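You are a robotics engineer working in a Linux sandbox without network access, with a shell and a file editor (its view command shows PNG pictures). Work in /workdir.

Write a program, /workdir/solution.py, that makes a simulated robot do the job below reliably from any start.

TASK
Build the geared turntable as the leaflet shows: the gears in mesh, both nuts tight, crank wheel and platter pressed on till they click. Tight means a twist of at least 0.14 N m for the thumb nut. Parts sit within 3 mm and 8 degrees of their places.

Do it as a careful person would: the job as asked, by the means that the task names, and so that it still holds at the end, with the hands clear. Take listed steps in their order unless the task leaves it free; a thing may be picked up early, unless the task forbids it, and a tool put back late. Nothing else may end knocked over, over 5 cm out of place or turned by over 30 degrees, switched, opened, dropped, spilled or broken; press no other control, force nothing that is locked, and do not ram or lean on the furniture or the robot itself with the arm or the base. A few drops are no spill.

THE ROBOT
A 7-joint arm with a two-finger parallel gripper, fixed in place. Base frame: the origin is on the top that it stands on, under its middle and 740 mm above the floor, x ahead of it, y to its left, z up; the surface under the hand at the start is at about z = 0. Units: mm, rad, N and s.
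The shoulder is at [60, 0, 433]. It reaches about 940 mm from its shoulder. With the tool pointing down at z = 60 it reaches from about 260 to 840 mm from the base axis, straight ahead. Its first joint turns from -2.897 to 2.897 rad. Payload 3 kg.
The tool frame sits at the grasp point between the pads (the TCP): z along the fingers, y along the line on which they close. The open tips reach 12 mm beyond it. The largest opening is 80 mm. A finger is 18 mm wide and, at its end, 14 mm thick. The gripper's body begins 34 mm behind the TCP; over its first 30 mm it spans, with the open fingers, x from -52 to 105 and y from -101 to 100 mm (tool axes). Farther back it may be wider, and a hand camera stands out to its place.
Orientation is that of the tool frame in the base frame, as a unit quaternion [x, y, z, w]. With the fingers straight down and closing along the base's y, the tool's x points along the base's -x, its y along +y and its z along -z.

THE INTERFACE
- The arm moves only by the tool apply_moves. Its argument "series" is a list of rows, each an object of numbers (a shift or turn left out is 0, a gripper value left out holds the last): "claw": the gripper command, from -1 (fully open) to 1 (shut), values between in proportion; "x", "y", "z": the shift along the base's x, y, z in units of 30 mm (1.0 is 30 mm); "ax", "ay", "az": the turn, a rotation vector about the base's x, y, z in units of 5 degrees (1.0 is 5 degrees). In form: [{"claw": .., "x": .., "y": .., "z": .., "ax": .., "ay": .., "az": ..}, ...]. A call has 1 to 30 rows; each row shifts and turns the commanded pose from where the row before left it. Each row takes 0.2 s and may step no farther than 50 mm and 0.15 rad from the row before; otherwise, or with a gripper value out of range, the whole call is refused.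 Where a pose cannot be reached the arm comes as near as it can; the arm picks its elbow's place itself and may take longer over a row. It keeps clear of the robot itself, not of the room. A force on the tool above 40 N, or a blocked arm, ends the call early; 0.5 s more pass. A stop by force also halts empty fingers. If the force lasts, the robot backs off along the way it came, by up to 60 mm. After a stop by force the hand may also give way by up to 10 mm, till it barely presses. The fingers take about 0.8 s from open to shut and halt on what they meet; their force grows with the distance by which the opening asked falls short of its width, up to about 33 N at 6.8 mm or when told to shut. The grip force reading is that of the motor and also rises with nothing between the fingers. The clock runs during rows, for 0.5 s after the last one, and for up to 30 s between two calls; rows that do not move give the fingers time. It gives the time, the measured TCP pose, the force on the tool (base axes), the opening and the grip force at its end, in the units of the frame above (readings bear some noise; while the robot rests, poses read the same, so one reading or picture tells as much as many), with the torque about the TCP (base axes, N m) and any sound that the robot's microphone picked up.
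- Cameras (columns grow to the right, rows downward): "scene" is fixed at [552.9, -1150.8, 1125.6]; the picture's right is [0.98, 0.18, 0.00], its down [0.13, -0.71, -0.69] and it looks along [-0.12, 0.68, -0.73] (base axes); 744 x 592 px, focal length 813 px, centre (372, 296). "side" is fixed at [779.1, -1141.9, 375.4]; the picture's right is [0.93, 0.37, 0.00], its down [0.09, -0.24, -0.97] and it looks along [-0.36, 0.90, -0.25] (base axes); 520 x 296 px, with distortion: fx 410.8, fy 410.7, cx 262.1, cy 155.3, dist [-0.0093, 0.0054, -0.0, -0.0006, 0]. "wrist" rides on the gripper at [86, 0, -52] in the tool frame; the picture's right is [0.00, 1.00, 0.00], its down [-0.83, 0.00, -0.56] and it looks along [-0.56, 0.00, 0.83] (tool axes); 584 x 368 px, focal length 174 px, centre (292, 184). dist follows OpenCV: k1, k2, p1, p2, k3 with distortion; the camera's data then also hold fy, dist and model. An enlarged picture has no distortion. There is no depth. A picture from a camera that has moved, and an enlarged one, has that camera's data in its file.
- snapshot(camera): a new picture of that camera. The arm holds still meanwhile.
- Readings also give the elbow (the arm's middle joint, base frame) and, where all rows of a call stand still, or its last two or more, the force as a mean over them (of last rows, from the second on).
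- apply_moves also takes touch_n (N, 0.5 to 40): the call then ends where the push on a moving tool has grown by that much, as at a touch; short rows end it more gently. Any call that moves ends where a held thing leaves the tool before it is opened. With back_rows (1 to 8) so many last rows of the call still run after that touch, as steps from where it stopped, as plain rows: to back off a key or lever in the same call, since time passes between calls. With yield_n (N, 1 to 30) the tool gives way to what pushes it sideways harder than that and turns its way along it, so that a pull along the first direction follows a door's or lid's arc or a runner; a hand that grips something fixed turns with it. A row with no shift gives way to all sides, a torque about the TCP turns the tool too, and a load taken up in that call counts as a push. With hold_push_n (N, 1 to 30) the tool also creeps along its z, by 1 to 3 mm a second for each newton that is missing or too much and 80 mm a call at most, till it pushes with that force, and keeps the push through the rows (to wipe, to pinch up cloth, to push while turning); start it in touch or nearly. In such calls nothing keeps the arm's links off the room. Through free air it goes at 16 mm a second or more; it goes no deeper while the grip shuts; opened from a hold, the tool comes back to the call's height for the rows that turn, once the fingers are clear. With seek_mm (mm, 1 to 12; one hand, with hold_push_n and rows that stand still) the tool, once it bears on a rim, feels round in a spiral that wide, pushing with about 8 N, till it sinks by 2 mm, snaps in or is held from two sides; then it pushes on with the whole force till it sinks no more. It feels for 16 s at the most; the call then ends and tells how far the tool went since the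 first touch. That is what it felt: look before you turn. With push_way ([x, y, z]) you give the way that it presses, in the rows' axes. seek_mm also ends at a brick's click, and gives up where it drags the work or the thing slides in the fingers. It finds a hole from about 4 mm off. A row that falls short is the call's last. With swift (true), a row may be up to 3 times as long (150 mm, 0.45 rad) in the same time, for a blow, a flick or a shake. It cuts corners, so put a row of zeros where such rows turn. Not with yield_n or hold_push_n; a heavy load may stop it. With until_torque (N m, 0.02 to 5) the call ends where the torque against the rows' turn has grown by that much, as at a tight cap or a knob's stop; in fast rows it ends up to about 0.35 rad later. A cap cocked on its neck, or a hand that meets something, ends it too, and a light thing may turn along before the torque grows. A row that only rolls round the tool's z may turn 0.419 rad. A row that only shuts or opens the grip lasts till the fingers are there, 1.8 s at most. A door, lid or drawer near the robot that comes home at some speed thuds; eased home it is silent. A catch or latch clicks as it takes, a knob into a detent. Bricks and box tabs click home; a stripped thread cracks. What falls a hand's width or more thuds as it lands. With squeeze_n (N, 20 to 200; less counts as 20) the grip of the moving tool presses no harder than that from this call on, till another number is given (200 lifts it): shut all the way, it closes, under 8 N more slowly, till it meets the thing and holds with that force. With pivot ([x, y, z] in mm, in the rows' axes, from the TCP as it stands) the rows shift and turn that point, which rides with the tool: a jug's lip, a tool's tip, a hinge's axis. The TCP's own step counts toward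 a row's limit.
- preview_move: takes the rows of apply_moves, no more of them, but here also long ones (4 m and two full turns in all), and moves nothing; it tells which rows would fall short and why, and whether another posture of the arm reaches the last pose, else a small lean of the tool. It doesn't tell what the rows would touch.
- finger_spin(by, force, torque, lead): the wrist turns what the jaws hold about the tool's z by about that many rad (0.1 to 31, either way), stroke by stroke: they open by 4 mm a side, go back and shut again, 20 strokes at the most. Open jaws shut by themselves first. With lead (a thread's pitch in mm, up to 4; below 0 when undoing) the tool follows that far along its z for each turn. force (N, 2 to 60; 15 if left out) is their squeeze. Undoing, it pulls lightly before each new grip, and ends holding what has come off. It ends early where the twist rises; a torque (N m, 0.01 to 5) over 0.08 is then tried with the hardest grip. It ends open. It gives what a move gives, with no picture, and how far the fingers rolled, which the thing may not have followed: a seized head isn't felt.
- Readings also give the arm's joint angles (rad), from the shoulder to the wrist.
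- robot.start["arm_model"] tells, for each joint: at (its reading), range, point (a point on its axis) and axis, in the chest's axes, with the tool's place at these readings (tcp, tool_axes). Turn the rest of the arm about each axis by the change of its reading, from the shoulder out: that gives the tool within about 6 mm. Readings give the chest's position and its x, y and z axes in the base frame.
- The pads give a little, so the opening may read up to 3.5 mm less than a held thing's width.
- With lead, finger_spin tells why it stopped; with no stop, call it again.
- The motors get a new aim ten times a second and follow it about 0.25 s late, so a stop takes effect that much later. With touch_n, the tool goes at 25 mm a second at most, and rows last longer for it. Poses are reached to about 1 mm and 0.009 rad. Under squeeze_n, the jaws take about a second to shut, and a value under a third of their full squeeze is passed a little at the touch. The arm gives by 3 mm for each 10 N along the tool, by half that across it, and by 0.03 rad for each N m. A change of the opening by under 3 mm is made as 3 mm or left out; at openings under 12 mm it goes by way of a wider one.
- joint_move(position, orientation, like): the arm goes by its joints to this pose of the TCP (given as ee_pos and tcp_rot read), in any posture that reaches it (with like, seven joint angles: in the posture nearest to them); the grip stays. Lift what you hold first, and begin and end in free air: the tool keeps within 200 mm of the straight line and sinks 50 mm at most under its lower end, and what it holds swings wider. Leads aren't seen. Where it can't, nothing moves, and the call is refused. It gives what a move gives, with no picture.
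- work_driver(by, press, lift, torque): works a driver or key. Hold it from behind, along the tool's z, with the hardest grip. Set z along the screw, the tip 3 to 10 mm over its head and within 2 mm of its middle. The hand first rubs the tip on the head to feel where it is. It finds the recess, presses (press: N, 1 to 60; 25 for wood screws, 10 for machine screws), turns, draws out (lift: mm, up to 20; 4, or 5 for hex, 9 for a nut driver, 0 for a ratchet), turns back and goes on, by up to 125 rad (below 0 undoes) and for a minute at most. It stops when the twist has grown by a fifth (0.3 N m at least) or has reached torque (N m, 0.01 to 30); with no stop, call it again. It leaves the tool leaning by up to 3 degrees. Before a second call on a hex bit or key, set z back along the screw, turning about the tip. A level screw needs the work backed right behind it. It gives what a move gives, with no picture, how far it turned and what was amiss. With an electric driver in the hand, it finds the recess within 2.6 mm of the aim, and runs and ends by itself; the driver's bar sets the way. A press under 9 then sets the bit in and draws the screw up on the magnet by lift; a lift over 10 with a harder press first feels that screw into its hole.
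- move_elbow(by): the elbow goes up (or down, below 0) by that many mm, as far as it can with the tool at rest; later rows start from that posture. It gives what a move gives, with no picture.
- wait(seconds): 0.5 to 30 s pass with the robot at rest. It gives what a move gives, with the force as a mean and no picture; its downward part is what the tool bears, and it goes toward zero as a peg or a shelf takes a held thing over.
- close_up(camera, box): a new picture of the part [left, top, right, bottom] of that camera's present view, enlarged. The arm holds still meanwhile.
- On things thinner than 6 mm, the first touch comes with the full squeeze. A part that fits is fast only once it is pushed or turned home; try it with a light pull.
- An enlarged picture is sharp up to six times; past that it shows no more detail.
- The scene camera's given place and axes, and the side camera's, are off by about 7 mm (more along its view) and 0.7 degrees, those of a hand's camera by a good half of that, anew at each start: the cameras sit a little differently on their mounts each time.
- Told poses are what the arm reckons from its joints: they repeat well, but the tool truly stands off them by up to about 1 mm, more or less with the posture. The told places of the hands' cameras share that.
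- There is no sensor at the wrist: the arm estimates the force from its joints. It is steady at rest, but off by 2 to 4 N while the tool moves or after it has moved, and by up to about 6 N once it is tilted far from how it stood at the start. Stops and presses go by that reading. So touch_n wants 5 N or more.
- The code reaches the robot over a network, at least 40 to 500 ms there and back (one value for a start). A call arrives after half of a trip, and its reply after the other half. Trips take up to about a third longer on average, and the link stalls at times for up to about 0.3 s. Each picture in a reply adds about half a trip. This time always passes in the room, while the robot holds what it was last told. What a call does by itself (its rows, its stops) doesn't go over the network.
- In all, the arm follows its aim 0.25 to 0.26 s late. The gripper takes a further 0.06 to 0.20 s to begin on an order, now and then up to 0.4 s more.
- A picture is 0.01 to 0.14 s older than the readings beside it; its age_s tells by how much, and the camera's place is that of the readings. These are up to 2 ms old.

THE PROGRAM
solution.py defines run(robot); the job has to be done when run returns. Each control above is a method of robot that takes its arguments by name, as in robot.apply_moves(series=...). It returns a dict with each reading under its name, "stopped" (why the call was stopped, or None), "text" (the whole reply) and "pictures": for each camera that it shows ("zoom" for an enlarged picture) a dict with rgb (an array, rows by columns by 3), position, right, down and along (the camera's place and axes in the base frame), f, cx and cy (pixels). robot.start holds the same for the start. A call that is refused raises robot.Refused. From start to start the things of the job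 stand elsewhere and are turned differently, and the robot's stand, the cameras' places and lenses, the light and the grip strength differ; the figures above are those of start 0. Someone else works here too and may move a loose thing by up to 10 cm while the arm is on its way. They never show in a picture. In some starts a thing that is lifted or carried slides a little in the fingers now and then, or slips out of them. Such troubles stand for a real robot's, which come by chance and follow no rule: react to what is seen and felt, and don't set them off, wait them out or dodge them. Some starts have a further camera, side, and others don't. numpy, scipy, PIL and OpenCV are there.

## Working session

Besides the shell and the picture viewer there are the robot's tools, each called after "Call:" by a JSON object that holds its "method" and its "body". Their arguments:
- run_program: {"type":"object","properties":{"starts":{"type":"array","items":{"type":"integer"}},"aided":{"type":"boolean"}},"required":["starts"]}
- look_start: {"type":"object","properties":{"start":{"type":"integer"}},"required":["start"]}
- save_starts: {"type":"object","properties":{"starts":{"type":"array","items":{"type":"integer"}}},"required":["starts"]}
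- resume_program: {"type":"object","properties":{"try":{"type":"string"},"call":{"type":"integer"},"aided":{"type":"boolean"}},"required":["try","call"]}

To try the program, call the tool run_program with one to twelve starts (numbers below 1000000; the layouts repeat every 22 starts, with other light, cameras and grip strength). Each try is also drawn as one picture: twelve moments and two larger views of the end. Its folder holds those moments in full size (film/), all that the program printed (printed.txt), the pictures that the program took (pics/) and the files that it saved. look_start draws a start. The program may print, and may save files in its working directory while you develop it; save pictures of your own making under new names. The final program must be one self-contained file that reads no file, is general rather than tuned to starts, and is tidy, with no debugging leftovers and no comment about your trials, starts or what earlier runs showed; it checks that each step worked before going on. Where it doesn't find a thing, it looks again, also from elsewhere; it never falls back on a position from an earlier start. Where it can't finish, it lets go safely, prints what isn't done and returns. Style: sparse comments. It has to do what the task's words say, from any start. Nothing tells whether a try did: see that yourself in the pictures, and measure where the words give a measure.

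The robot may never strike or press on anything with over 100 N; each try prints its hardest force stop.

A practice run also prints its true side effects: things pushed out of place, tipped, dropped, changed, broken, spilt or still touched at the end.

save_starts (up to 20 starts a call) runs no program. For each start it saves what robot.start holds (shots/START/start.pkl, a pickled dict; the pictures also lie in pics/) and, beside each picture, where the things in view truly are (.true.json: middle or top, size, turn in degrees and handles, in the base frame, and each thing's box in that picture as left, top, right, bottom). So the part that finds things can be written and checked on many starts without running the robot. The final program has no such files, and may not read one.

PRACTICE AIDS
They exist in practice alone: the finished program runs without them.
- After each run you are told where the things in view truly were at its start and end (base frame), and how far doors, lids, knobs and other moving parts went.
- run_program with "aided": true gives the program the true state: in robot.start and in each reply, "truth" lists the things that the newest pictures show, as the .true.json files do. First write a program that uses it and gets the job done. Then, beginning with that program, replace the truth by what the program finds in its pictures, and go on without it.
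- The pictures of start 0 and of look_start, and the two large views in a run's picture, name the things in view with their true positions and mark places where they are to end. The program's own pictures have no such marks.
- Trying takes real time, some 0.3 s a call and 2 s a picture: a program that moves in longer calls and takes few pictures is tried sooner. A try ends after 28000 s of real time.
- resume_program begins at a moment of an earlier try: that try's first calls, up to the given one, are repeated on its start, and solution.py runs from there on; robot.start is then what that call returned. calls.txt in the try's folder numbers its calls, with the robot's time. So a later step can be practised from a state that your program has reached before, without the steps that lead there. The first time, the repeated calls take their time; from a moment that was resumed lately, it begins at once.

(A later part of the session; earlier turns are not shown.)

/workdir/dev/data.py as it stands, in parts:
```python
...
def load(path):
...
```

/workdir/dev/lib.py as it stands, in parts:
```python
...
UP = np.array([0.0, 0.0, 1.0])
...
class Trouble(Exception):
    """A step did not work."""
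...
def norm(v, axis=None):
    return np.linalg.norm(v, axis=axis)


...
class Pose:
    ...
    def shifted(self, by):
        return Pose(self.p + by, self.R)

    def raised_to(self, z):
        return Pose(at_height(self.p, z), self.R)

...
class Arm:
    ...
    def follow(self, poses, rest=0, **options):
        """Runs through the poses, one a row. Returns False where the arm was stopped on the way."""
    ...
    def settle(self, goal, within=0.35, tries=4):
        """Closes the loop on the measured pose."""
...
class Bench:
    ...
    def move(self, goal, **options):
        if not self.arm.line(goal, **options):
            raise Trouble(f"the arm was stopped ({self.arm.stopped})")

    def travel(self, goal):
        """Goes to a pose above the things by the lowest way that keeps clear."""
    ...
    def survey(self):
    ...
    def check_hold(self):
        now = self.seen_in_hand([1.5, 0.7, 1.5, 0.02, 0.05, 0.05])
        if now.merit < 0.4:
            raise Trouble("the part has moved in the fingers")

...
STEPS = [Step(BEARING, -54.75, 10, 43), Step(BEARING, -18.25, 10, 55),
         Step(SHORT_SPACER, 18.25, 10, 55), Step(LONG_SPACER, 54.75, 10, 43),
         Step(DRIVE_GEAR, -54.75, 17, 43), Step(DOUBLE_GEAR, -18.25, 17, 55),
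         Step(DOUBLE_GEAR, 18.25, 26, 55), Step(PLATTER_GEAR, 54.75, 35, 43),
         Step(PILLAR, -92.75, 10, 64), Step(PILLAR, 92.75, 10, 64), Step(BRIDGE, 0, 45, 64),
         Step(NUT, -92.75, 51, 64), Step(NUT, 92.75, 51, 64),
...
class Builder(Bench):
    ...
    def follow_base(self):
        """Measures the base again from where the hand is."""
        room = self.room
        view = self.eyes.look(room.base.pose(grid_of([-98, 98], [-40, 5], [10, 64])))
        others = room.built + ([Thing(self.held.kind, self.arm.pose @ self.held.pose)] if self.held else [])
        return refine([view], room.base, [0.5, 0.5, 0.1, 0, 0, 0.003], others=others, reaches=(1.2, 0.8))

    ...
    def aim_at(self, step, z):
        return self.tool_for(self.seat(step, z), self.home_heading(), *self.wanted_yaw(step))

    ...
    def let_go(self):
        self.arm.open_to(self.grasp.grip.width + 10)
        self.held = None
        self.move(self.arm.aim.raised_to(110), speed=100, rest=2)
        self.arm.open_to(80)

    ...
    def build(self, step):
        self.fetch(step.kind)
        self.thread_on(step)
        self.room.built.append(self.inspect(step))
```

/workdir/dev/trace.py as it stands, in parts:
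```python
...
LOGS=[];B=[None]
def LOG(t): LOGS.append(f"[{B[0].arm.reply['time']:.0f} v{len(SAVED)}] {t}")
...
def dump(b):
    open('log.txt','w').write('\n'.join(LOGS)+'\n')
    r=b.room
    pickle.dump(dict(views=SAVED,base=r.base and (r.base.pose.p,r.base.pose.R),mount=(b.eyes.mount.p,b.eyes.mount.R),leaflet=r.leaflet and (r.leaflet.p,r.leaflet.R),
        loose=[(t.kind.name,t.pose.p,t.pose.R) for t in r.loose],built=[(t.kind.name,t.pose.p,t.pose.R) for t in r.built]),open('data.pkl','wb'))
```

```bash
cd /workdir && cat src/d_site.py src/e_plan.py
```

```text
# ---------------------------------------------------------------- base and leaflet

PLATE_TOP = 10.0
MARKS = {"red": np.array([-54.75, -34.5, PLATE_TOP]), "blue": np.array([54.75, -34.5, PLATE_TOP])}


def patch(x0, x1, y0, y1, z, step):
    x, y = np.meshgrid(np.arange(x0 + step / 2, x1, step), np.arange(y0 + step / 2, y1, step))
    return np.stack([x.ravel(), y.ravel(), np.full(x.size, z)], 1)


def frame_around(a, b, z, step):
    """Points on the outline of a rectangle with half sides a and b."""
    x, y = np.arange(-a, a, step), np.arange(-b, b, step)
    return np.array([(u, s * b, z) for u in x for s in (-1, 1)] + [(s * a, u, z) for u in y for s in (-1, 1)], float)


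def blobs(mask, least=4):
    """Pixel lists of the connected patches of a soft mask."""
    count, labels, stats, _ = cv2.connectedComponentsWithStats((mask > 0.5).astype(np.uint8))
    found = []
    for k in range(1, count):
        x, y, w, h, area = stats[k]
        if area >= least:
            found.append(np.argwhere(labels[y:y + h, x:x + w] == k)[:, ::-1] + (x, y))
    return found


def mark_places(view, colour):
    """Middles of the patches that have the size and shape of a mark on the plate."""
    places = []
    for pixels in blobs(colours(view)[colour]):
        points = view.on_plane(pixels, PLATE_TOP)
        (x, y), sides, _ = cv2.minAreaRect(points[:, :2].astype(np.float32))
        if 18 < max(sides) < 40 and min(sides) < 13:
            places.append(np.array([x, y, PLATE_TOP]))
    return places


def find_base(view):
    """The base's pose, from its two marks on a dark plate that has table all round it."""
    masks = colours(view)
    plate, around = patch(-104, 104, -28, 34, PLATE_TOP, 8), frame_around(124, 54, 0, 8)
    best, best_score = None, 1.0
    for red, blue in itertools.product(mark_places(view, "red"), mark_places(view, "blue")):
        if abs(norm(blue - red) - 109.5) < 12:
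            R = about_z(bearing_of(blue - red))
            pose = Pose(at_height((red + blue) / 2 + R @ [0, 34.5, 0], 0), R)
            score = sample(masks["neutral"], view.project(pose(plate))).mean() + sample(masks["wood"], view.project(pose(around))).mean()
            if score > best_score:
                best, best_score = pose, score
    return best


POSTS = [(-92.75, 63.8), (-54.75, 43.0), (-18.25, 55.0), (18.25, 55.0), (54.75, 43.0), (92.75, 63.8)]
MARK_EDGES = np.vstack([rectangle(middle, 15, 2.5, 2.0) for middle in MARKS.values()])
TIP_EDGES = np.vstack([circle(2.0 if abs(x) > 90 else 2.5, z, x, 12) for x, z in POSTS])
BASE = Kind("base", "neutral",
            [(x, 3 if abs(x) > 90 else 4, PLATE_TOP, z) for x, z in POSTS] + [(x, 42, 0, PLATE_TOP) for x in steps(75, 25)],
            np.vstack([MARK_EDGES, TIP_EDGES]), [], 2 * PI, [])


def calibrate(views, base):
    """Solves for the hand camera's mount and the base's pose from several views of the base."""
    def unpack(x):
        mount = WRIST_MOUNT @ Pose(x[:3], turn(x[3:6]))
        for view in views:
            view.camera = view.tool @ mount
        return mount, flat_pose(*x[6:])

    def solve(misses, x):
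        def residuals(y):
            return np.r_[misses(unpack(y)[1]), y[:3] / 8, y[3:6] / 0.015, y[8] / 3]
        return least_squares(residuals, x, loss="cauchy", f_scale=0.8, x_scale="jac").x

    x = np.r_[np.zeros(6), base.p, base.yaw]
    unpack(x)
    seen = [(view, MARKS[colour], view.project(place)) for view in views for colour in MARKS
            for place in mark_places(view, colour)
            if norm(place - base(MARKS[colour])) < 22 and view.shows(box_around(place, 17, 10, 10)[[0, 4, 8, 12]]).all()]
    if len(seen) < 5:
        raise Trouble("the base's marks are not seen")
    x = solve(lambda pose: np.concatenate([(v.project(pose(p)) - uv) / 4 for v, p, uv in seen]), x)
    both = np.vstack([MARK_EDGES, TIP_EDGES])
    for model, reach in ((MARK_EDGES, 5), (MARK_EDGES, 3), (both, 4), (both, 2.5), (both, 2)):
        pose = unpack(x)[1]
        found = [nearest_edges(view, moved(model, pose), reach) for view in views]

        def misses(pose):
            points = pose(model[:, :3])
            return np.concatenate([((v.project(points) - q) * n).sum(1)[ok] for v, (q, n, ok) in zip(views, found)])
        x = solve(misses, x)
    mount, base = unpack(x)
    if np.median(abs(misses(base))) > 0.8 or norm(x[:3]) > 15:
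        raise Trouble("the hand camera's calibration does not fit")
    return mount, base


BOARD_HALF, BOARD_RISE = 210.0, np.array([0.0, 0.454, 0.891])


def clear_of_hand(view, points):
    """Which points are in the picture and not behind the open fingers."""
    if view.tool is None:
        return view.shows(points)
    x, y, z = np.moveaxis(view.tool.local(points) - WRIST_MOUNT.p, -1, 0)
    return view.shows(points) & (z > 0) & ((x > -1.05 * z) | ((abs(y) < 0.5 * z) & (x > -2.5 * z)))


def find_leaflet(views, base):
    """The middle of the board's lower edge: a pale border with table beside and in front of it."""
    def border(inset):
        foot = [(x, 0, 0) + inset * (BOARD_RISE if inset > 0 else np.array([0, 1, 0])) for x in np.arange(-200, 201, 20)]
        return np.array(foot + [(s * (BOARD_HALF - inset), 0, 0) + h * BOARD_RISE for s in (-1, 1) for h in range(10, 100, 12)])

    def merits(trials):
        c, s = np.cos(trials[:, 2:]), np.sin(trials[:, 2:])
        inner, outer = (base(np.dstack([trials[:, :1] + c * x - s * y, trials[:, 1:2] + s * x + c * y, z + 0 * c]))
                        for x, y, z in (border(5).T, border(-6).T))
        total, count = 0, 20
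        for view in views:
            seen, wood = clear_of_hand(view, inner) & clear_of_hand(view, outer), colours(view)["wood"]
            step = sample(wood, view.project(outer)) - sample(wood, view.project(inner))
            total, count = total + (step * seen).sum(1), count + seen.sum(1)
        return total / count

    best = np.array([0, 230, 0])
    for trials in (grid_of(steps(260, 10), steps(90, 6), steps(24 * DEG, 2 * DEG)),
                   grid_of(steps(16, 2), steps(8, 1), steps(2 * DEG, 0.4 * DEG))):
        scores = merits(best + trials)
        best = best + trials[scores > scores.max() - 0.01].mean(0)
    return base @ flat_pose(best[0], best[1], 0, best[2]) if scores.max() > 0.35 else None


def extent(points, way):
    along = points @ np.array([way, np.cross(UP, way)]).T
    return (along.max(0) + along.min(0)) / 2, along.max(0) - along.min(0)


def colour_fits(kind, share):
    if kind is PLATTER:
        return share["blue"] > 0.08 and share["neutral"] > 0.25
    return share[kind.colour] > 0.35


def sight(view, kind, pixels):
    """The pose in which the part's silhouette covers these pixels, and by how many mm it misses them."""
    floor = 12.0 if kind is BRIDGE else 0.0
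    plane = floor + kind.height / 2
    points = view.on_plane(pixels, plane)
    place, yaw = at_height(points.mean(0), floor), 0.0
    way = unit(at_height(place - view.camera.p + 0.01, 0))
    hull = kind.hull[:64] if kind is CRANK else kind.hull
    if kind is BRIDGE:
        way = np.linalg.svd(points - points.mean(0), full_matrices=False)[2][0]
        yaw = bearing_of(way)
    middle, size = extent(points, way)
    for _ in range(2):
        model_middle, model_size = extent(view.on_plane(view.project(flat_pose(*place, yaw)(hull)), plane), way)
        place = place + (middle - model_middle) @ np.array([way, np.cross(UP, way)])
    return flat_pose(*place, yaw), abs(size - model_size) * (0.6, 1)


def sightings(view):
    """Patches on the table that have the colour and the size of a part."""
    masks, found = colours(view), []
    layers = [masks[k] for k in ("red", "green", "blue", "gold", "neutral")] + [1 - masks["wood"]]
    for pixels in (pixels for layer in layers for pixels in blobs(layer, 8)):
        place = view.on_plane(pixels.mean(0), 10)
        scale, span = view.scale(place), np.ptp(view.on_plane(pixels, 10), axis=0).max()
        if not 9 < span < 230 or place[2] > 11 or pixels.min() < 1 or (pixels.max(0) > view.size - 2).any():
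            continue
        rim = cv2.convexHull(pixels.astype(np.int32))[:, 0]
        inside = np.zeros(view.size[::-1], np.uint8)
        cv2.fillConvexPoly(inside, rim, 1)
        gap = cv2.distanceTransform(1 - inside, cv2.DIST_L2, 3)
        around = masks["wood"][(gap > 1 + 1.5 * scale) & (gap < 3 + 5 * scale)].mean()
        share = {k: mask[inside > 0].mean() for k, mask in masks.items()}
        for kind in SMALL_KINDS + [BRIDGE]:
            if around > 0.5 and colour_fits(kind, share):
                pose, miss = sight(view, kind, pixels)
                slack = 3.0 + 1.5 / scale + 0.12 * kind.radius + 6 * (kind is BRIDGE)
                merit = around * np.exp(-0.5 * (norm(miss) / slack) ** 2)
                if merit > 0.07 and clear_of_hand(view, pose.p):
                    found.append(Thing(kind, pose, merit))
    return sorted(found, key=lambda thing: -thing.merit)


# ---------------------------------------------------------------- keeping clear

def slab(xs, ys, zs, pad=0.0):
    return np.array([(x, y, z, pad) for x in xs for y in ys for z in zs], float)


BODY = np.vstack([slab(np.linspace(-19, 19, 5), np.linspace(-94, 94, 21), [-34]),
                  slab([-21, 0, 21], np.linspace(-101, 101, 21), [-46]),
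                  slab([-26, 0, 26], [-102, -50, 50, 102], [-70, -100, -130]),
                  slab([-52, -42, -30], [-16, 0, 16], [-44, -60, -80]),
                  slab([96], [-13, 0, 13], [-50]), slab([75, 109], [-13, 13], [-63, -72]),
                  slab([50], [0], [-84], 8), slab([0], [0], [-130], 46), slab([0], [0], [-175, -215], 62)])


def finger_points(width):
    rows = []
    for z in (12, 6, 0, -6, -14, -23):
        across = width / 2 + np.array([0, 7, 14.5]) + max(0, -0.7 * (z + 6))
        rows.append(slab([-9, 0, 9], np.r_[across, -across], [z]))
    return np.vstack(rows)


def arm_points(pose):
    """The gripper's body, the wrist and the forearm as points with a padding each."""
    wrist = wrist_centre(pose)
    forearm = wrist + np.array([0, 70, 140, 210])[:, None] * unit(SHOULDER + 120 * UP - wrist)
    return np.vstack([np.c_[pose(BODY[:, :3]), BODY[:, 3]], np.c_[forearm, np.full(4, 65)]])


class Room:
    """What is known to stand on the table."""

    def __init__(self):
        self.base = self.leaflet = self.rest = None
        self.loose, self.built = [], []

    def things(self, *but):
        return [t for t in [self.base, self.rest] + self.built + self.loose if t and t not in but]

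    def distance(self, points, but=()):
        x, y, z = points.T
        nearest = np.max([x - 146, y - 216, -120 - y, z - 102, 66 - z], 0)
        if self.leaflet:
            x, y, z = self.leaflet.local(points).T
            board = np.max([abs(x) - BOARD_HALF, z * BOARD_RISE[1] - y * BOARD_RISE[2], y - 195, z - 265], 0)
            nearest = np.minimum(nearest, board - 6)
        for thing in self.things(*but):
            close = norm(points - thing.middle, axis=1) < thing.kind.radius + thing.kind.height + 90
            nearest[close] = np.minimum(nearest[close], thing.distance(points[close]))
        return nearest

    def clearance(self, poses, width, target=None, held=None):
        """The least gap on the way; the fingers and what they hold may be close to the target."""
        arm = np.vstack([arm_points(pose) for pose in poses])
        ends = finger_points(width)[:, :3]
        if held:
            ends = np.vstack([ends, held.pose(held.kind.hull)])
        gaps = np.minimum(self.distance(arm[:, :3]), arm[:, 2]) - arm[:, 3] - 2
        return min(gaps.min(), self.distance(np.vstack([pose(ends) for pose in poses]), [target]).min())


REST = Kind("rest", "neutral", [(x, 26, 0, 12) for x in (-54, 54)], np.zeros((0, 6)), [], PI, [])
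STANDOFF = 78.0


def backed(pose, by):
    return within_reach(pose.shifted(-by * pose.R[:, 2]))


def rolls_well(pose):
    return -103 * DEG < wrist_roll(pose.p, split(pose.R)[0]) < 193 * DEG


@dataclass
class Grasp:
    pose: Pose
    grip: Grip
    opening: float
    plain: bool

    @property
    def way(self):
        return between(backed(self.pose, STANDOFF), self.pose, [0, 0.3, 0.5, 0.65, 0.8, 0.9, 1])


def grasp_on(thing, grip, heading, lean=0.0, slide=0.0, shift=0.0):
    """The lowest corner of the fingers goes where the tips belong; slide is along the pads, shift across them."""
    R = tool_axes(heading, lean)
    corner = -np.clip(lean / (20 * DEG), -1, 1) * (5 if grip.z < 15 else 2)
    height = max(thing.pose.p[2] + grip.z - TIP, 1.3) + (9 - abs(corner)) * abs(np.sin(lean))
    anchor = at_height(thing.pose.p + slide * level(heading) + shift * R[:, 1], height)
    plain = lean == 0 and grip.cost == 0 and (abs(slide) < 4 or thing.kind is BRIDGE)
    return Grasp(Pose(anchor - R @ [corner, 0, TIP], R), grip, min(80.0, grip.width + 13 + 2 * abs(shift)), plain)


def grasps(room, thing, now):
    """Grasps that keep clear of everything, the plainest first."""
    radial, roll_now, found = azimuth(thing.pose.p), wrist_roll(now.p, split(now.R)[0]), []
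    for grip in thing.kind.grips:
        first = thing.pose.yaw + grip.turn if grip.period else split(now.R)[0]
        for heading, lean, slide, shift in itertools.product(
                first + np.arange(0, 2 * PI - 0.01, grip.period or 15 * DEG), steps(40, 5) * DEG, grip.slides, grip.shifts):
            grasp = grasp_on(thing, grip, heading, lean, slide, shift)
            roll, reach = wrist_roll(grasp.pose.p, heading), stretch(grasp.pose)
            if -103 * DEG < roll < 193 * DEG and LEAST_STRETCH + 1 < reach < MOST_STRETCH:
                cost = grip.cost + 5 * (not grasp.plain) + abs(lean) / (4 * DEG) + (abs(slide) + abs(shift)) / 2
                found.append((cost + abs(roll - roll_now) + max(0, reach - 708) / 2, grasp))
    ranked = []
    for cost, grasp in sorted(found, key=lambda entry: entry[0]):
        while ranked and ranked[0][0] <= cost:
            yield ranked.pop(0)[1]
        if room.clearance([grasp.pose], grasp.opening, thing) > 0:
            way, held = grasp.way, Thing(thing.kind, grasp.pose.inverse() @ thing.pose)
            gap = min(room.clearance(way, grasp.opening, thing), room.clearance(way[:-3], grasp.grip.width, thing, held))
            bent = norm(way[0].p - grasp.pose([0, 0, -STANDOFF]))
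            if gap > 0:
                ranked.append((cost + bent / 8 + 0.2 * max(0, 9 - gap) ** 2, grasp))
                ranked.sort(key=lambda entry: entry[0])
    yield from (grasp for _, grasp in ranked)
```

```bash
cd /workdir && cat src/f_bench.py src/g_build.py; cat dev/keep.py dev/trace.py dev/main1.py dev/build.py
```

```text
# ---------------------------------------------------------------- finding and fetching

GOOD_FIT = 0.5
SURVEY_HEIGHT = 310.0
STANDING = [3, 3, 1.5, 0, 0, 0.1]


class Bench:
    """Moves about over the table, finds the parts and picks them up."""

    def __init__(self, robot):
        self.robot, self.arm, self.room = robot, Arm(robot), Room()
        self.eyes = Eyes(robot, self.arm)
        self.held = self.grasp = None

    def move(self, goal, **options):
        if not self.arm.line(goal, **options):
            raise Trouble(f"the arm was stopped ({self.arm.stopped})")

    def travel(self, goal):
        """Goes to a pose above the things by the lowest way that keeps clear."""
        arm, room, start = self.arm, self.room, self.arm.aim

        def gap(poses):
            return room.clearance(poses, arm.width, held=self.held)

        hang = TIP if not self.held else max(TIP, (start.p - (start @ self.held.pose)(self.held.kind.hull))[:, 2].max())
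        enough, best = min(10, gap([start, goal]) - 1), (0, None)
        short = norm(goal.p - start.p) < 30 and norm(turn_of(goal.R @ start.R.T)) < 0.3
        for z, detour in itertools.product((0, 76 + hang, 105 + hang, 200, SURVEY_HEIGHT), (False, True)):
            if (z == 0 and not short) or (detour and not room.base):
                continue
            way = [within_reach(pose.raised_to(max(z, pose.p[2]))) for pose in (start, goal)] + [goal]
            if detour:
                aside = [within_reach(pose.shifted(room.base.pose.R @ [0, -80, 0])) for pose in way[:2]]
                way[1:1] = aside
            way = [b for a, b in zip([start] + way, way) if norm(a.p - b.p) + norm(a.R - b.R) > 0.01] or [goal]
            least = gap([pose for a, b in zip([start] + way, way) for pose in between(a, b, np.linspace(0, 1, 14))])
            if least > best[0] and (short or arm.reaches(way)):
                best = (least, way)
                if least >= enough:
                    break
        if best[1] is None:
            raise Trouble("there is no clear way")
        for pose in best[1]:
            self.move(pose, rest=2 * (pose is best[1][-1]))

    def right_elbow(self):
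        """Brings the elbow back over the line from the shoulder to the hand."""
        side = np.cross(UP, outward(self.arm.pose.p)) @ (np.array(self.arm.reply["elbow"]) - SHOULDER)
        if abs(side) > 70:
            self.arm.call("move_elbow", by=100)

    def overlook(self, place):
        """Goes to where the hand camera has that place in view from high up."""
        radius = norm((place - SHOULDER)[:2]) + 20
        own = np.clip(radius, 400, 600)
        lean = np.clip(18 - (radius - own) / 6, 0, 25) * DEG
        self.travel(Pose(at_height(SHOULDER + own * outward(place), SURVEY_HEIGHT), tool_axes(azimuth(place) + PI, lean)))
        self.right_elbow()

    def home_heading(self):
        base = self.room.base.pose
        return min((base.yaw, base.yaw + PI), key=lambda h: abs(wrist_roll(base.p, h) - 25 * DEG))

    def locate_base(self):
        """Finds the base in a fixed camera or by a sweep of the hand camera, then looks at it from above."""
        self.move(self.arm.pose.raised_to(max(self.arm.pose.p[2], SURVEY_HEIGHT)))
        guesses = [find_base(view) for view in self.eyes.fixed.values()]
        sweep = [SHOULDER + 500 * level(a * DEG) for a in (0, 35, -35, 70, -70)]
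        for place in [guess.p for guess in guesses if guess] + sweep:
            self.overlook(place)
            base = find_base(self.eyes.look(box_around(place, 170, 0, 60))) or find_base(self.eyes.look())
            if base:
                self.room.base = Thing(BASE, base)
                return
        raise Trouble("the base is not to be seen")

    def calibrate(self):
        base, home, views = self.room.base.pose, self.home_heading(), []
        for roll, z, lean, back in ((0, 170, 0, 20), (-70, 110, 0, 20), (70, 110, 0, 20), (140, 120, 0, 20),
                                    (0, 115, 20, 40), (0, 125, -10, -10)):
            heading = home + roll * DEG * (1 if wrist_roll(base.p, home) < 45 * DEG else -1)
            pose = Pose(at_height(base.p - back * level(heading), z), tool_axes(heading, lean * DEG))
            if rolls_well(pose):
                self.travel(pose)
                for x in (-55, 55):
                    views.append(self.eyes.look(base([(x + a, y, h) for a in (-48, 48) for y, h in ((-45, 10), (3, 64))])))
        self.eyes.mount, self.room.base.pose = calibrate(views, base)

    def survey(self):
        self.locate_base()
        base, views = self.room.base.pose, []
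        for x in (-260, 260, 0):
            self.overlook(base([x, 0, 0]))
            views.append(self.eyes.look())
        self.room.leaflet = find_leaflet(views, base)
        self.calibrate()
        for x in (0, -260, 260):
            self.overlook(base([x, -20, 0]))
            self.scan()

    def in_play(self, thing):
        """Whether a loose part can be at that place."""
        room, (x, y, _) = self.room, self.room.base.pose.local(thing.middle)
        return abs(x) < 560 and abs(y) < 380 and room.distance(thing.middle[None], room.loose + [room.rest])[0] > 3

    def note(self, thing):
        """Enters a part in the room, in place of whatever was thought to be there."""
        room = self.room
        room.loose = [t for t in room.loose if t.distance(thing.middle) > 3 and thing.distance(t.middle) > 3] + [thing]
        if thing.kind is BRIDGE and thing.pose.p[2] > 6:
            room.rest = Thing(REST, thing.pose.raised_to(0))

    def identify(self, guesses):
        """Enlarges a patch and fits the parts that it may be."""
        first = guesses[0]
        view = self.eyes.look(max(guesses, key=lambda t: t.kind.radius).surround(12))
        nearer = [t for t in sightings(view) if norm(t.middle - first.middle) < 12 + 0.3 * first.kind.radius]
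        kinds = {t.kind: t for t in (nearer + guesses)[::-1]}
        best = max((match_standing(view, t) for t in kinds.values()), key=lambda t: t.merit)
        if best.merit > GOOD_FIT:
            self.note(best)

    def scan(self, points=None):
        """Brings what is known of the loose parts up to date with what the hand camera sees."""
        view, room = self.eyes.look(points), self.room
        for thing in list(room.loose):
            core = thing.middle + 0.5 * (thing.pose(thing.kind.hull) - thing.middle)
            if clear_of_hand(view, core).all() and sample(colours(view)["wood"], view.project(core)).mean() > 0.75:
                room.loose.remove(thing)
        seen = [t for t in sightings(view) if self.in_play(t)]
        while seen:
            same = [t for t in seen if norm(t.middle - seen[0].middle) < 8 + 0.3 * seen[0].kind.radius]
            seen = [t for t in seen if t not in same]
            known = any(k.kind is t.kind and norm(k.middle - t.middle) < 5 + 0.05 * k.kind.radius for k in room.loose for t in same)
            inside = any(k.kind.radius > 1.5 * same[0].kind.radius and k.distance(same[0].middle) < 10 for k in room.loose)
            if not known and not inside:
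                self.identify(same)

    def find(self, kind):
        """A loose part of that kind; where none is known, the table is searched."""
        base = self.room.base.pose
        places = [base([x, y, 0]) for y in (-20, -200, 160) for x in (0, -300, 300)]
        while not any(t.kind is kind for t in self.room.loose):
            if not places:
                raise Trouble(f"no {kind.name} is to be seen")
            self.overlook(places.pop(0))
            self.scan()
        return min((t for t in self.room.loose if t.kind is kind), key=lambda t: abs(norm((t.pose.p - SHOULDER)[:2]) - 500))

    def plan(self, thing):
        for grasp in itertools.islice(grasps(self.room, thing, self.arm.aim), 25):
            way = grasp.way
            over = within_reach(way[0].raised_to(max(way[0].p[2], self.arm.aim.p[2])))
            if self.arm.reaches([over, way[0], way[3], way[-1]]):
                return grasp
        raise Trouble(f"the {thing.kind.name} can't be reached")

    def line_up(self, kind):
        """Brings the open hand over a part of that kind, as seen from there."""
        view = None
        for _ in range(8):
            thing = self.find(kind)
            grasp = self.plan(thing)
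            start = grasp.way[0]
            if view and thing is fit and norm(start.p - view.tool.p) < 25:
                return thing, grasp, view
            self.travel(start)
            self.arm.open_to(80)
            self.scan(box_around(thing.pose.p, 130, 0, 30))
            view = self.eyes.look(thing.surround(9))
            fit = match_standing(view, thing)
            self.room.loose = [t for t in self.room.loose if t is not thing]
            if fit.merit > GOOD_FIT:
                self.note(fit)
        raise Trouble(f"the {kind.name} does not stay in view")

    def pick(self, kind):
        arm = self.arm
        thing, grasp, above = self.line_up(kind)
        way = grasp.way
        self.travel(way[0])
        arm.open_to(grasp.opening)
        self.move(way[1], rest=1)
        arm.settle(way[1], 0.8)
        if not arm.follow(between(way[1], way[3], np.arange(1, 7) / 6) + between(way[3], way[-1], np.arange(1, 11) / 10), 2, touch_n=10):
            raise Trouble("the fingers met something")
        arm.settle(grasp.pose, 0.6)
        beside = self.eyes.look(thing.surround(5))
        freedom = np.multiply(STANDING, [1, 1, 1, 1, 1, kind.period > 0])
        fit = refine([above, beside], thing, freedom, reaches=(2, 1.2, 0.7, 0.4))
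        if refine([beside], fit, freedom / 20).merit < 0.4:
            raise Trouble(f"the {kind.name} is no longer there")
        arm.open_to(0)
        self.room.loose.remove(thing)
        if not -5 < arm.width - grasp.grip.width < 2:
            raise Trouble(f"the {kind.name} is not in the fingers")
        local = arm.pose.inverse() @ fit.pose
        self.grasp, self.held = grasp, Thing(kind, local.shifted([0, -local.p[1], 0]))
        self.held = self.seen_in_hand([0.7, 0.7, 0.05, 0.003, 0.003, 0.05])
        arm.follow(between(arm.aim, way[3], [0.1, 0.3, 0.6, 1]) + way[2::-1], 2)
        self.check_hold()

    def seen_in_hand(self, freedom):
        tool, kind = self.arm.pose, self.held.kind
        guess = Thing(kind, tool @ self.held.pose)
        freedom = np.multiply(freedom, [1, 1, 1, 1, 1, kind.period > 0])
        fit = refine([self.eyes.look(guess.surround(6))], guess, freedom, tool.R, reaches=(1.5, 0.8, 0.4))
        return Thing(kind, tool.inverse() @ fit.pose, fit.merit)

    def check_hold(self):
        now = self.seen_in_hand([1.5, 0.7, 1.5, 0.02, 0.05, 0.05])
        if now.merit < 0.4:
            raise Trouble("the part has moved in the fingers")

    def tool_for(self, place, heading, yaw=None, period=None):
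        """The tool pose, near that heading, that stands the held part upright at place."""
        R = tool_axes(heading)
        R = turn(swing(R @ self.held.pose.R[:, 2], UP)) @ R
        if yaw is not None:
            R = about_z(wrap(yaw - bearing_of(R @ self.held.pose.R[:, 0]), period)) @ R
        return Pose(place - R @ self.held.pose.p, R)

    def set_aside(self):
        """Stands the held part on a free spot where it can be taken from straight above."""
        arm, room, held = self.arm, self.room, self.held
        spots = room.base.pose(grid_of(steps(260, 20), np.arange(-180, 61, 20), [0]))
        gaps = room.distance(spots + 5 * UP) - held.kind.radius
        radii = norm((spots - SHOULDER)[:, :2], axis=1)
        costs = norm(spots - arm.aim.p, axis=1) / 8 + np.maximum(0, 65 - gaps) + np.maximum(0, abs(radii - 520) - 170)
        for spot in spots[np.argsort(costs)[:25]]:
            goal = self.tool_for(spot, split(arm.aim.R)[0] + azimuth(spot) - azimuth(arm.aim.p))
            down = Grasp(goal, self.grasp.grip, self.grasp.opening, False)
            if room.clearance(down.way, down.opening, held=held) > 8 and arm.reaches([down.way[0].shifted(30 * UP), down.way[0], goal]):
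                break
        else:
            raise Trouble("there is no free spot")
        self.travel(down.way[0])
        self.move(down.way[4])
        self.move(goal.shifted(3 * UP), speed=40)
        arm.line(goal.shifted(-0.3 * UP), speed=5, rest=1, touch_n=6)
        self.note(Thing(held.kind, flat_pose(*spot, (goal @ held.pose).yaw)))
        self.held = None
        arm.open_to(down.opening)
        arm.follow(down.way[-2::-1], 1)

    def fetch(self, kind):
        """Ends with such a part held squarely, by way of a free spot where it lay awkwardly."""
        self.pick(kind)
        for _ in range(3):
            if self.grasp.plain:
                return
            self.set_aside()
            self.pick(kind)
        raise Trouble(f"the {kind.name} can't be taken squarely")


# ---------------------------------------------------------------- building

@dataclass
class Step:
    """A part, its seat in the base's axes and the height at which it meets its post."""
    kind: Kind
    x: float
    z: float
    entry: float


STEPS = [Step(BEARING, -54.75, 10, 43), Step(BEARING, -18.25, 10, 55),
         Step(SHORT_SPACER, 18.25, 10, 55), Step(LONG_SPACER, 54.75, 10, 43),
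         Step(DRIVE_GEAR, -54.75, 17, 43), Step(DOUBLE_GEAR, -18.25, 17, 55),
         Step(DOUBLE_GEAR, 18.25, 26, 55), Step(PLATTER_GEAR, 54.75, 35, 43),
         Step(PILLAR, -92.75, 10, 64), Step(PILLAR, 92.75, 10, 64), Step(BRIDGE, 0, 45, 64),
         Step(NUT, -92.75, 51, 64), Step(NUT, 92.75, 51, 64),
         Step(CRANK, -54.75, 52, 64), Step(PLATTER, 54.75, 52, 64)]
LOWEST_TCP = 33.0


class Builder(Bench):
    def seat(self, step, z=None):
        return self.room.base.pose([step.x, 0, step.z if z is None else z])

    def follow_base(self):
        """Measures the base again from where the hand is."""
        room = self.room
        view = self.eyes.look(room.base.pose(grid_of([-98, 98], [-40, 5], [10, 64])))
        others = room.built + ([Thing(self.held.kind, self.arm.pose @ self.held.pose)] if self.held else [])
        return refine([view], room.base, [0.5, 0.5, 0.1, 0, 0, 0.003], others=others, reaches=(1.2, 0.8))

    def wanted_yaw(self, step):
        """The turn that the part must have on its seat, and the period of it."""
        along = self.room.base.pose.yaw
        if step.kind in (DOUBLE_GEAR, PLATTER_GEAR):
            pinion = self.room.built[-1]
            tooth = pinion.pose.yaw + 22.5 * DEG * (pinion.kind is DOUBLE_GEAR)
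            return along + PI - (tooth - along) / 2 + 7.5 * DEG, 15 * DEG
        if step.kind is BRIDGE:
            return along, PI
        return None, None

    def aim_at(self, step, z):
        return self.tool_for(self.seat(step, z), self.home_heading(), *self.wanted_yaw(step))

    def thread_on(self, step):
        """Lowers the held part over its post as far as the hand may go, and lets go."""
        arm = self.arm
        self.travel(self.aim_at(step, step.entry + 14))
        self.check_hold()
        self.follow_base()
        over = self.aim_at(step, step.entry + 2)
        self.move(over, speed=40, rest=2)
        arm.settle(over)
        goal = self.aim_at(step, step.z)
        goal = goal.raised_to(max(goal.p[2], LOWEST_TCP))
        down = arm.line(self.aim_at(step, step.entry - 5), speed=5, touch_n=7) and arm.line(goal, speed=10, rest=2, touch_n=9)
        if arm.pose.p[2] > goal.p[2] + 2.5:
            raise Trouble(f"the {step.kind.name} does not go down")
        self.let_go()

    def let_go(self):
        self.arm.open_to(self.grasp.grip.width + 10)
        self.held = None
        self.move(self.arm.aim.raised_to(110), speed=100, rest=2)
        self.arm.open_to(80)

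    def inspect(self, step):
        """The part as it sits on its post, or None."""
        guess = Thing(step.kind, Pose(self.seat(step), self.room.base.pose.R))
        view = self.eyes.look(guess.surround(8))
        turns = grid_of([0], [0], [0]) if step.kind is BRIDGE else yaws_of(step.kind)
        fit = match(view, guess, grid_of([0], [0], np.arange(-2, 14, 0.6)), turns,
                    [0.2, 0.2, 2, 0, 0, 0.1 * (step.kind.period > 0)], others=self.room.built + [self.room.base])
        return fit

    def build(self, step):
        self.fetch(step.kind)
        self.thread_on(step)
        self.room.built.append(self.inspect(step))
import pickle
SAVED=[]
np.set_printoptions(precision=2,suppress=True,linewidth=200)
def keep(tag,v,**k):
    SAVED.append(dict(tag=tag,rgb=cv2.imencode('.png',v.rgb)[1],f=v.f,cx=v.centre[0]+.5,cy=v.centre[1]+.5,tool=None if v.tool is None else (v.tool.p,v.tool.R),cam=(v.camera.p,v.camera.R),width=v.width,**k)); return v
def revive(robot):
    robot.start['pictures']={n:robot.snapshot(camera=n)['pictures'][n] for n in('wrist','scene')}
import traceback,time
def trace(cls,name,fmt):
    f=getattr(cls,name)
    def g(self,*a,**k):
        r=f(self,*a,**k)
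        try: t=fmt(self,r,*a,**k)
        except Exception as e: t='FMT '+repr(e)
        if t: LOG(t)
        return r
    setattr(cls,name,g)
LOGS=[];B=[None]
def LOG(t): LOGS.append(f"[{B[0].arm.reply['time']:.0f} v{len(SAVED)}] {t}")
def pv(P): return f'{P.p.round(2)} ax{(P.R[:,2]*1e3).round()} yaw{P.yaw/DEG:.1f}'
KEYS={'stopped','text','time','ee_pos','tcp_rot','wrist_force','mean force','torque','gripper_width','grasp_force','joint angles','elbow','pictures','truth','chest position','chest axes',"joints allow a turn about the tool's z of"}
def on_call(s,r,name,**k):
    x={a:b for a,b in r.items() if a not in KEYS}
    if r['stopped'] or x or name!='apply_moves': return f"{name} {r['stopped'] and r['stopped'][:70]} {x} p{s.pose.p} F{s.force} w{s.width}"
trace(Arm,'call',on_call)
def on_look(s,v,*a):
    import sys
    b=B[0];keep(sys._getframe(2).f_code.co_name,v,held=b.held and (b.held.kind.name,b.held.pose.p,b.held.pose.R))
trace(Eyes,'look',on_look)
trace(Bench,'calibrate',lambda s,r:f'CAL {(WRIST_MOUNT.inverse()@s.eyes.mount).p} {turn_of((WRIST_MOUNT.inverse()@s.eyes.mount).R)*1e3} base {pv(s.room.base.pose)}')
trace(Bench,'survey',lambda s,r:f'SURVEY leaflet {s.room.leaflet and s.room.leaflet.p} n={len(s.room.loose)} '+' '.join(f'{t.kind.name[:3]}{t.kind.name.split()[-1][:2]}:{t.merit:.2f}' for t in s.room.loose))
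trace(Bench,'line_up',lambda s,r,k:f'LINEUP {k.name} {pv(r[0].pose)} m{r[0].merit:.2f} lean{norm(split(r[1].pose.R)[1])/DEG:.0f} plain{r[1].plain}')
trace(Bench,'seen_in_hand',lambda s,r,*a:f'  hand {pv(r.pose)} m{r.merit:.2f} was {s.held.pose.p.round(2)} w{s.arm.width}')
trace(Bench,'set_aside',lambda s,r:f'ASIDE')
trace(Builder,'follow_base',lambda s,r:f'  base {pv(s.room.base.pose.inverse()@r.pose)} m{r.merit:.2f}')
trace(Builder,'inspect',lambda s,r,st:f'INSPECT {st.kind.name} '+(f'{pv(s.room.base.pose.inverse()@r.pose)} m{r.merit:.2f}' if r else 'None'))
def dump(b):
    open('log.txt','w').write('\n'.join(LOGS)+'\n')
    r=b.room
    pickle.dump(dict(views=SAVED,base=r.base and (r.base.pose.p,r.base.pose.R),mount=(b.eyes.mount.p,b.eyes.mount.R),leaflet=r.leaflet and (r.leaflet.p,r.leaflet.R),
        loose=[(t.kind.name,t.pose.p,t.pose.R) for t in r.loose],built=[(t.kind.name,t.pose.p,t.pose.R) for t in r.built]),open('data.pkl','wb'))
def run(robot):
    b=B[0]=Builder(robot)
    try:
        b.survey()
        for st in STEPS[:11]: b.build(st)
    except Exception: print(traceback.format_exc()[-700:]); print('\n'.join(LOGS[-4:]))
    dump(b)
import sys,glob
s=''.join(open(f).read() for f in sorted(glob.glob('/workdir/src/*.py')))
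open('/workdir/dev/lib.py','w').write(s)
for f in sys.argv[1:]: s+='\n\n'+open(f).read()
open('/workdir/solution.py','w').write(s)
```

```bash
cd /workdir && ls; ls runs | tail -20; ls *.png | head -50; cat dev/exp3.py; cat dev/data.py dev/sheet.py; ls runs/013_start2
```

```text
dev
pics
runs
shots
solution.py
src
start0
003_start9
004_start9
005_start9
006_start9
007_start9
008_start9
009_start15
009_start17
009_start19
009_start2
010_start17
010_start19
010_start2
011_start2
012_start0
013_start2
014_start2
015_start2
016_start2
017_start2
def run(robot):
    arm=Arm(robot)
    for k in range(22):
        r=arm.call('apply_moves',series=[{'z':-1/30}]*2+[{},{}]); print(r['ee_pos'],r['mean force'],r['gripper_width'],r['stopped'] or '',{a:b for a,b in r.items() if 'ound' in a or 'hear' in a})
        if r['stopped'] or r['ee_pos'][2]<24: break
import sys; sys.path.insert(0,'/workdir/dev')
from lib import *
import pickle,json,glob
from sheet import sheet
np.set_printoptions(precision=2,suppress=True,linewidth=200)
def load(path):
    d=pickle.load(open(path,'rb')); mount=Pose(*d['mount']) if 'mount' in d else None; out=[]
    for e in d['views']:
        tool=None if e['tool'] is None else Pose(*e['tool'])
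        cam=Pose(*e['cam']) if tool is None or mount is None else tool@mount
        v=View(dict(rgb=cv2.imdecode(e['rgb'],1),f=e['f'],cx=e['cx'],cy=e['cy']),cam,tool,e.get('width',80)); v.tag=e['tag']; v.thing=e.get('thing'); v.e=e; out.append(v)
    d['views']=out
    if 'base' in d: d['base']=Pose(*d['base'])
    return d
def draw(v,pts,col=(0,255,255),im=None,r=0):
    im=v.rgb.copy() if im is None else im
    for u in v.project(np.asarray(pts)[...,:3]).reshape(-1,2):
        if abs(u).max()<5000: cv2.circle(im,(int(round(u[0])),int(round(u[1]))),r,col,-1)
    return im
import sys
from PIL import Image, ImageDraw
def sheet(files,out,cols=4,scale=1.0):
    ims=[Image.open(f).convert('RGB') if isinstance(f,str) else Image.fromarray(f) for f in files]
    w=int(max(i.width for i in ims)*scale);h=int(max(i.height for i in ims)*scale)
    rows=(len(ims)+cols-1)//cols
    S=Image.new('RGB',(w*cols,h*rows))
    for k,i in enumerate(ims):
        if scale!=1: i=i.resize((int(i.width*scale),int(i.height*scale)),Image.LANCZOS)
        d=ImageDraw.Draw(i); t=files[k].split('/')[-1][:-4] if isinstance(files[k],str) else str(k)
        d.rectangle([0,0,6*len(t)+4,12],fill=(0,0,0)); d.text((2,0),t,fill=(255,255,0))
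        S.paste(i,((k%cols)*w,(k//cols)*h))
    S.save(out)
if __name__=='__main__':
    sheet(sys.argv[4:],sys.argv[1],int(sys.argv[2]),float(sys.argv[3]))
calls.txt
data.pkl
film
film.png
log.txt
pics
printed.txt
solution.pyls: cannot access '*.png': No such file or directory
```

View /workdir/start0/pics/000_scene.png

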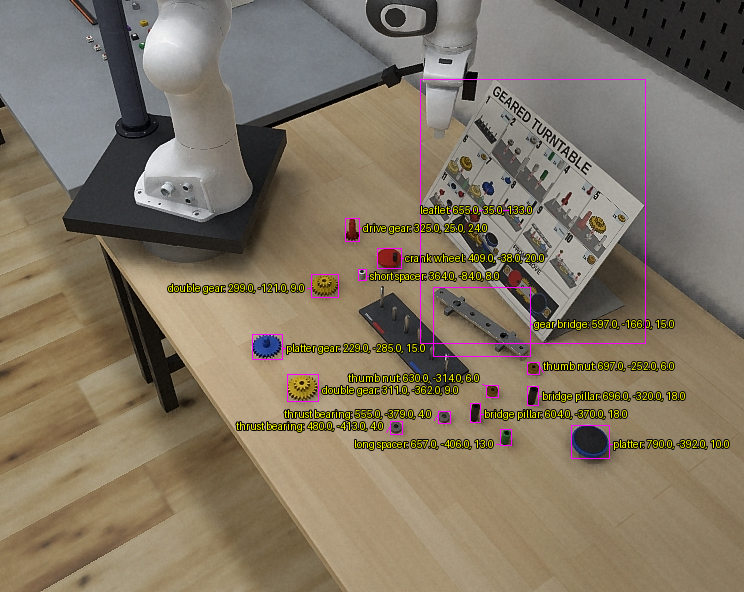

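```bash
cd /workdir && cat runs/017_start2/printed.txt | head -40; tail -30 runs/013_start2/log.txt; python3 - <<'E'
import pickle
d=pickle.load(open('shots/2/start.pkl','rb'))
print(d['text'][:1500])
E
```

```text
[589.4, 266.0, 56.9] [0.25, -0.33, 1.11] 17.6  {}
[589.4, 265.8, 54.5] [0.75, -0.05, 1.74] 17.6  {}
[589.8, 265.7, 53.4] [-1.04, -0.05, 4.52] 17.6  {}
[590.2, 266.2, 52.6] [-0.91, -1.24, 7.72] 17.6  {}
[590.4, 266.3, 51.4] [0.45, -2.11, 9.75] 17.6  {}
[590.4, 266.3, 51.4] [-1.59, -3.15, 14.23] 17.6  {}
[590.2, 266.3, 50.1] [-3.14, -3.99, 15.89] 17.6  {}
[590.4, 266.2, 49.2] [-4.31, -4.65, 18.0] 17.6  {}
[590.4, 266.3, 47.5] [-6.23, -4.17, 18.96] 17.6  {}
[590.3, 266.3, 46.1] [-5.09, -2.56, 18.13] 17.6  {}
[590.4, 266.3, 44.0] [-4.48, -3.51, 19.53] 17.6  {}
[590.4, 266.0, 41.8] [-4.0, -2.16, 18.58] 17.6  {}
[590.4, 266.3, 39.9] [-3.61, -2.95, 18.23] 17.6  {}
[590.3, 266.2, 37.8] [-2.97, -2.92, 18.75] 17.6  {}
[590.3, 266.2, 35.3] [-3.27, -2.14, 18.6] 17.6  {}
[590.4, 266.1, 33.2] [-3.62, -1.78, 19.37] 17.6  {}
[590.4, 266.4, 31.3] [-3.78, -2.85, 19.2] 17.6  {}
[590.5, 266.3, 29.6] [-3.94, -2.05, 18.88] 17.6  {}
[590.3, 266.2, 27.7] [-3.52, -1.25, 18.73] 17.6  {}
[590.4, 266.2, 25.4] [-3.65, -1.67, 18.5] 17.6  {}
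[590.5, 266.4, 23.4] [-5.65, -2.01, 18.76] 17.6  {}
[40 v16] CAL [-2.87 -3.48  3.4 ] [ 1.49  4.88 -9.96] base [551.24 227.08  -0.38] ax[   0.    0. 1000.] yaw-134.7
[54 v37] SURVEY leaflet [803.81 140.03   0.  ] n=15 crawh:0.80 thunu:0.74 plage:0.61 lonsp:0.80 plapl:0.86 thunu:0.72 douge:0.80 drige:0.72 bribr:0.78 douge:0.64 thrbe:0.80 thrbe:0.86 pilpi:0.77 pilpi:0.89 shosp:0.84
[60 v40] LINEUP thrust bearing [312.65 -79.66  -0.09] ax[   0.    0. 1000.] yaw0.0 m0.75 lean0 plainTrue
[73 v42]   hand [ 0.04 -0.   13.97] ax[   -1.    -3. -1000.] yaw161.6 m0.91 was [-0.01  0.   13.96] w17.6
[75 v43]   hand [ 0.22 -0.   13.86] ax[   -4.    -5. -1000.] yaw161.6 m0.93 was [ 0.04 -0.   13.97] w17.6
[81 v44]   hand [ 0.25  0.02 13.88] ax[   -5.    -4. -1000.] yaw161.6 m0.84 was [ 0.04 -0.   13.97] w17.6
[81 v45]   base [-0.16  0.2  -0.08] ax[   0.    0. 1000.] yaw0.0 m0.66
[92 v45] apply_moves stopped in row 3: the force on the tool changed by as much as was aske {'stopped in row 3': "the force on the tool changed by as much as was asked; the commanded pose now lies on the row's line, as far along as the tool got"} p[590.3 266.2  51.3] F[-1.2 -0.3  2.8] w17.6
time: 0.0
ee_pos: [465.4, -136.8, 288.7]
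tcp_rot: [-0.001, 1.0, 0.0, 0.0]
wrist_force: [0.0, 0.0, 0.0]
torque: [0.0, 0.0, 0.0]
gripper_width: 80.0
grasp_force: 0.0
joint angles: [-0.318, -0.115, -0.009, 2.621, -0.002, 0.634, -0.325]
elbow: [103.2, -14.9, 756.1]
chest position: [0.0, 0.1, 433.0]
chest axes: [[1.0, -0.0002, 0.0], [0.0002, 1.0, 0.0], [0.0, 0.0, 1.0]]
```

```bash
cd /workdir && cat > dev/main2.py <<'E'
def thread_on(self, step):
    arm = self.arm
    self.travel(self.aim_at(step, step.entry + 14))
    self.check_hold()
    self.follow_base()
    over = self.aim_at(step, step.entry + 2)
    self.move(over, speed=40, rest=2)
    arm.settle(over)
    goal = self.aim_at(step, step.z)
    f0=arm.force.copy(); prof=[]
    for k in range(40):
        left=arm.pose.p[2]-goal.p[2]
        if left<0.4 or arm.force[2]-f0[2]>31: break
        d=min(left,2.4)
        ok=arm.follow([arm.aim.shifted(-d/2*UP),arm.aim.shifted(-d*UP)],2)
        F=arm.force-f0
        prof.append(f'{arm.pose.p[2]-goal.p[2]+step.z:.1f}:{F[2]:.0f}/{norm(F[:2]):.0f}')
        if not ok: break
    LOG('PROFILE '+step.kind.name+' '+' '.join(prof))
    if arm.pose.p[2] > goal.p[2] + 2.5:
        raise Trouble(f"the {step.kind.name} does not go down")
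    arm.follow([arm.aim.raised_to(arm.pose.p[2])],2)
    self.let_go()
Builder.thread_on=thread_on
def run(robot):
    b=B[0]=Builder(robot)
    try:
        b.survey()
        for st in STEPS[:11]: b.build(st)
    except Exception: print(traceback.format_exc()[-700:]); print('\n'.join(LOGS[-4:]))
    dump(b)
E
python3 dev/build.py dev/keep.py dev/trace.py dev/main2.py
```

```text
(no output)
```

Call:
{"method": "run_program", "body": {"starts": [2]}}

```text
start 2: the program ran to its end; ended at 688 s after 602 calls; force stops 0; side effects: none; picture: runs/018_start2/film.png
truly, at the start (base frame, mm): thrust bearing middle [313.0, -81.0, 4.0], turned -108.0 degrees; bridge pillar middle [344.0, 0.0, 18.0], turned 110.0 degrees; thrust bearing middle [285.0, 50.0, 4.0], turned -83.0 degrees; bridge pillar middle [286.0, 146.0, 18.0], turned -153.0 degrees; short spacer middle [497.0, 315.0, 8.0], turned -12.0 degrees; long spacer middle [486.0, -74.0, 13.0], turned -139.0 degrees; drive gear middle [470.0, 358.0, 24.0], turned -82.0 degrees; double gear middle [662.0, 469.0, 9.0], turned -55.0 degrees; double gear middle [422.0, 291.0, 9.0], turned -47.0 degrees; platter gear middle [764.0, 286.0, 15.0], turned -3.0 degrees; gear bridge middle [653.0, 154.0, 15.0], turned -127.0 degrees; thumb nut middle [392.0, 3.0, 6.0], turned -45.0 degrees; thumb nut middle [400.0, 191.0, 6.0], turned 145.0 degrees; crank wheel middle [570.0, 386.0, 20.0], turned -77.0 degrees; platter middle [431.0, 58.0, 10.0], turned 2.0 degrees; parts rest middle [653.0, 154.0, 6.0], turned -127.0 degrees
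truly, at the end (base frame, mm): bridge pillar middle [617.0, 292.0, 27.0], turned 123.0 degrees; thrust bearing middle [565.0, 239.0, 14.0], turned -66.0 degrees; bridge pillar middle [487.0, 160.0, 27.0], turned -158.0 degrees; short spacer middle [539.0, 213.0, 18.0], turned -58.0 degrees; long spacer middle [513.0, 187.0, 22.0], turned -109.0 degrees; drive gear middle [590.0, 265.0, 40.0], turned -97.0 degrees; double gear middle [539.0, 213.0, 34.0], turned -58.0 degrees; double gear middle [564.0, 239.0, 26.0], turned -56.0 degrees; platter gear middle [513.0, 187.0, 49.0], turned 3.0 degrees; gear bridge middle [552.0, 226.0, 48.0], turned -135.0 degrees; thumb nut middle [392.0, 3.0, 6.0], turned -45.0 degrees; thumb nut middle [400.0, 191.0, 6.0], turned 145.0 degrees; crank wheel middle [570.0, 386.0, 20.0], turned -77.0 degrees; platter middle [431.0, 58.0, 10.0], turned 2.0 degrees; turntable base middle [552.0, 226.0, 32.0], turned -135.0 degrees; parts rest middle [653.0, 154.0, 6.0], turned -127.0 degrees
```

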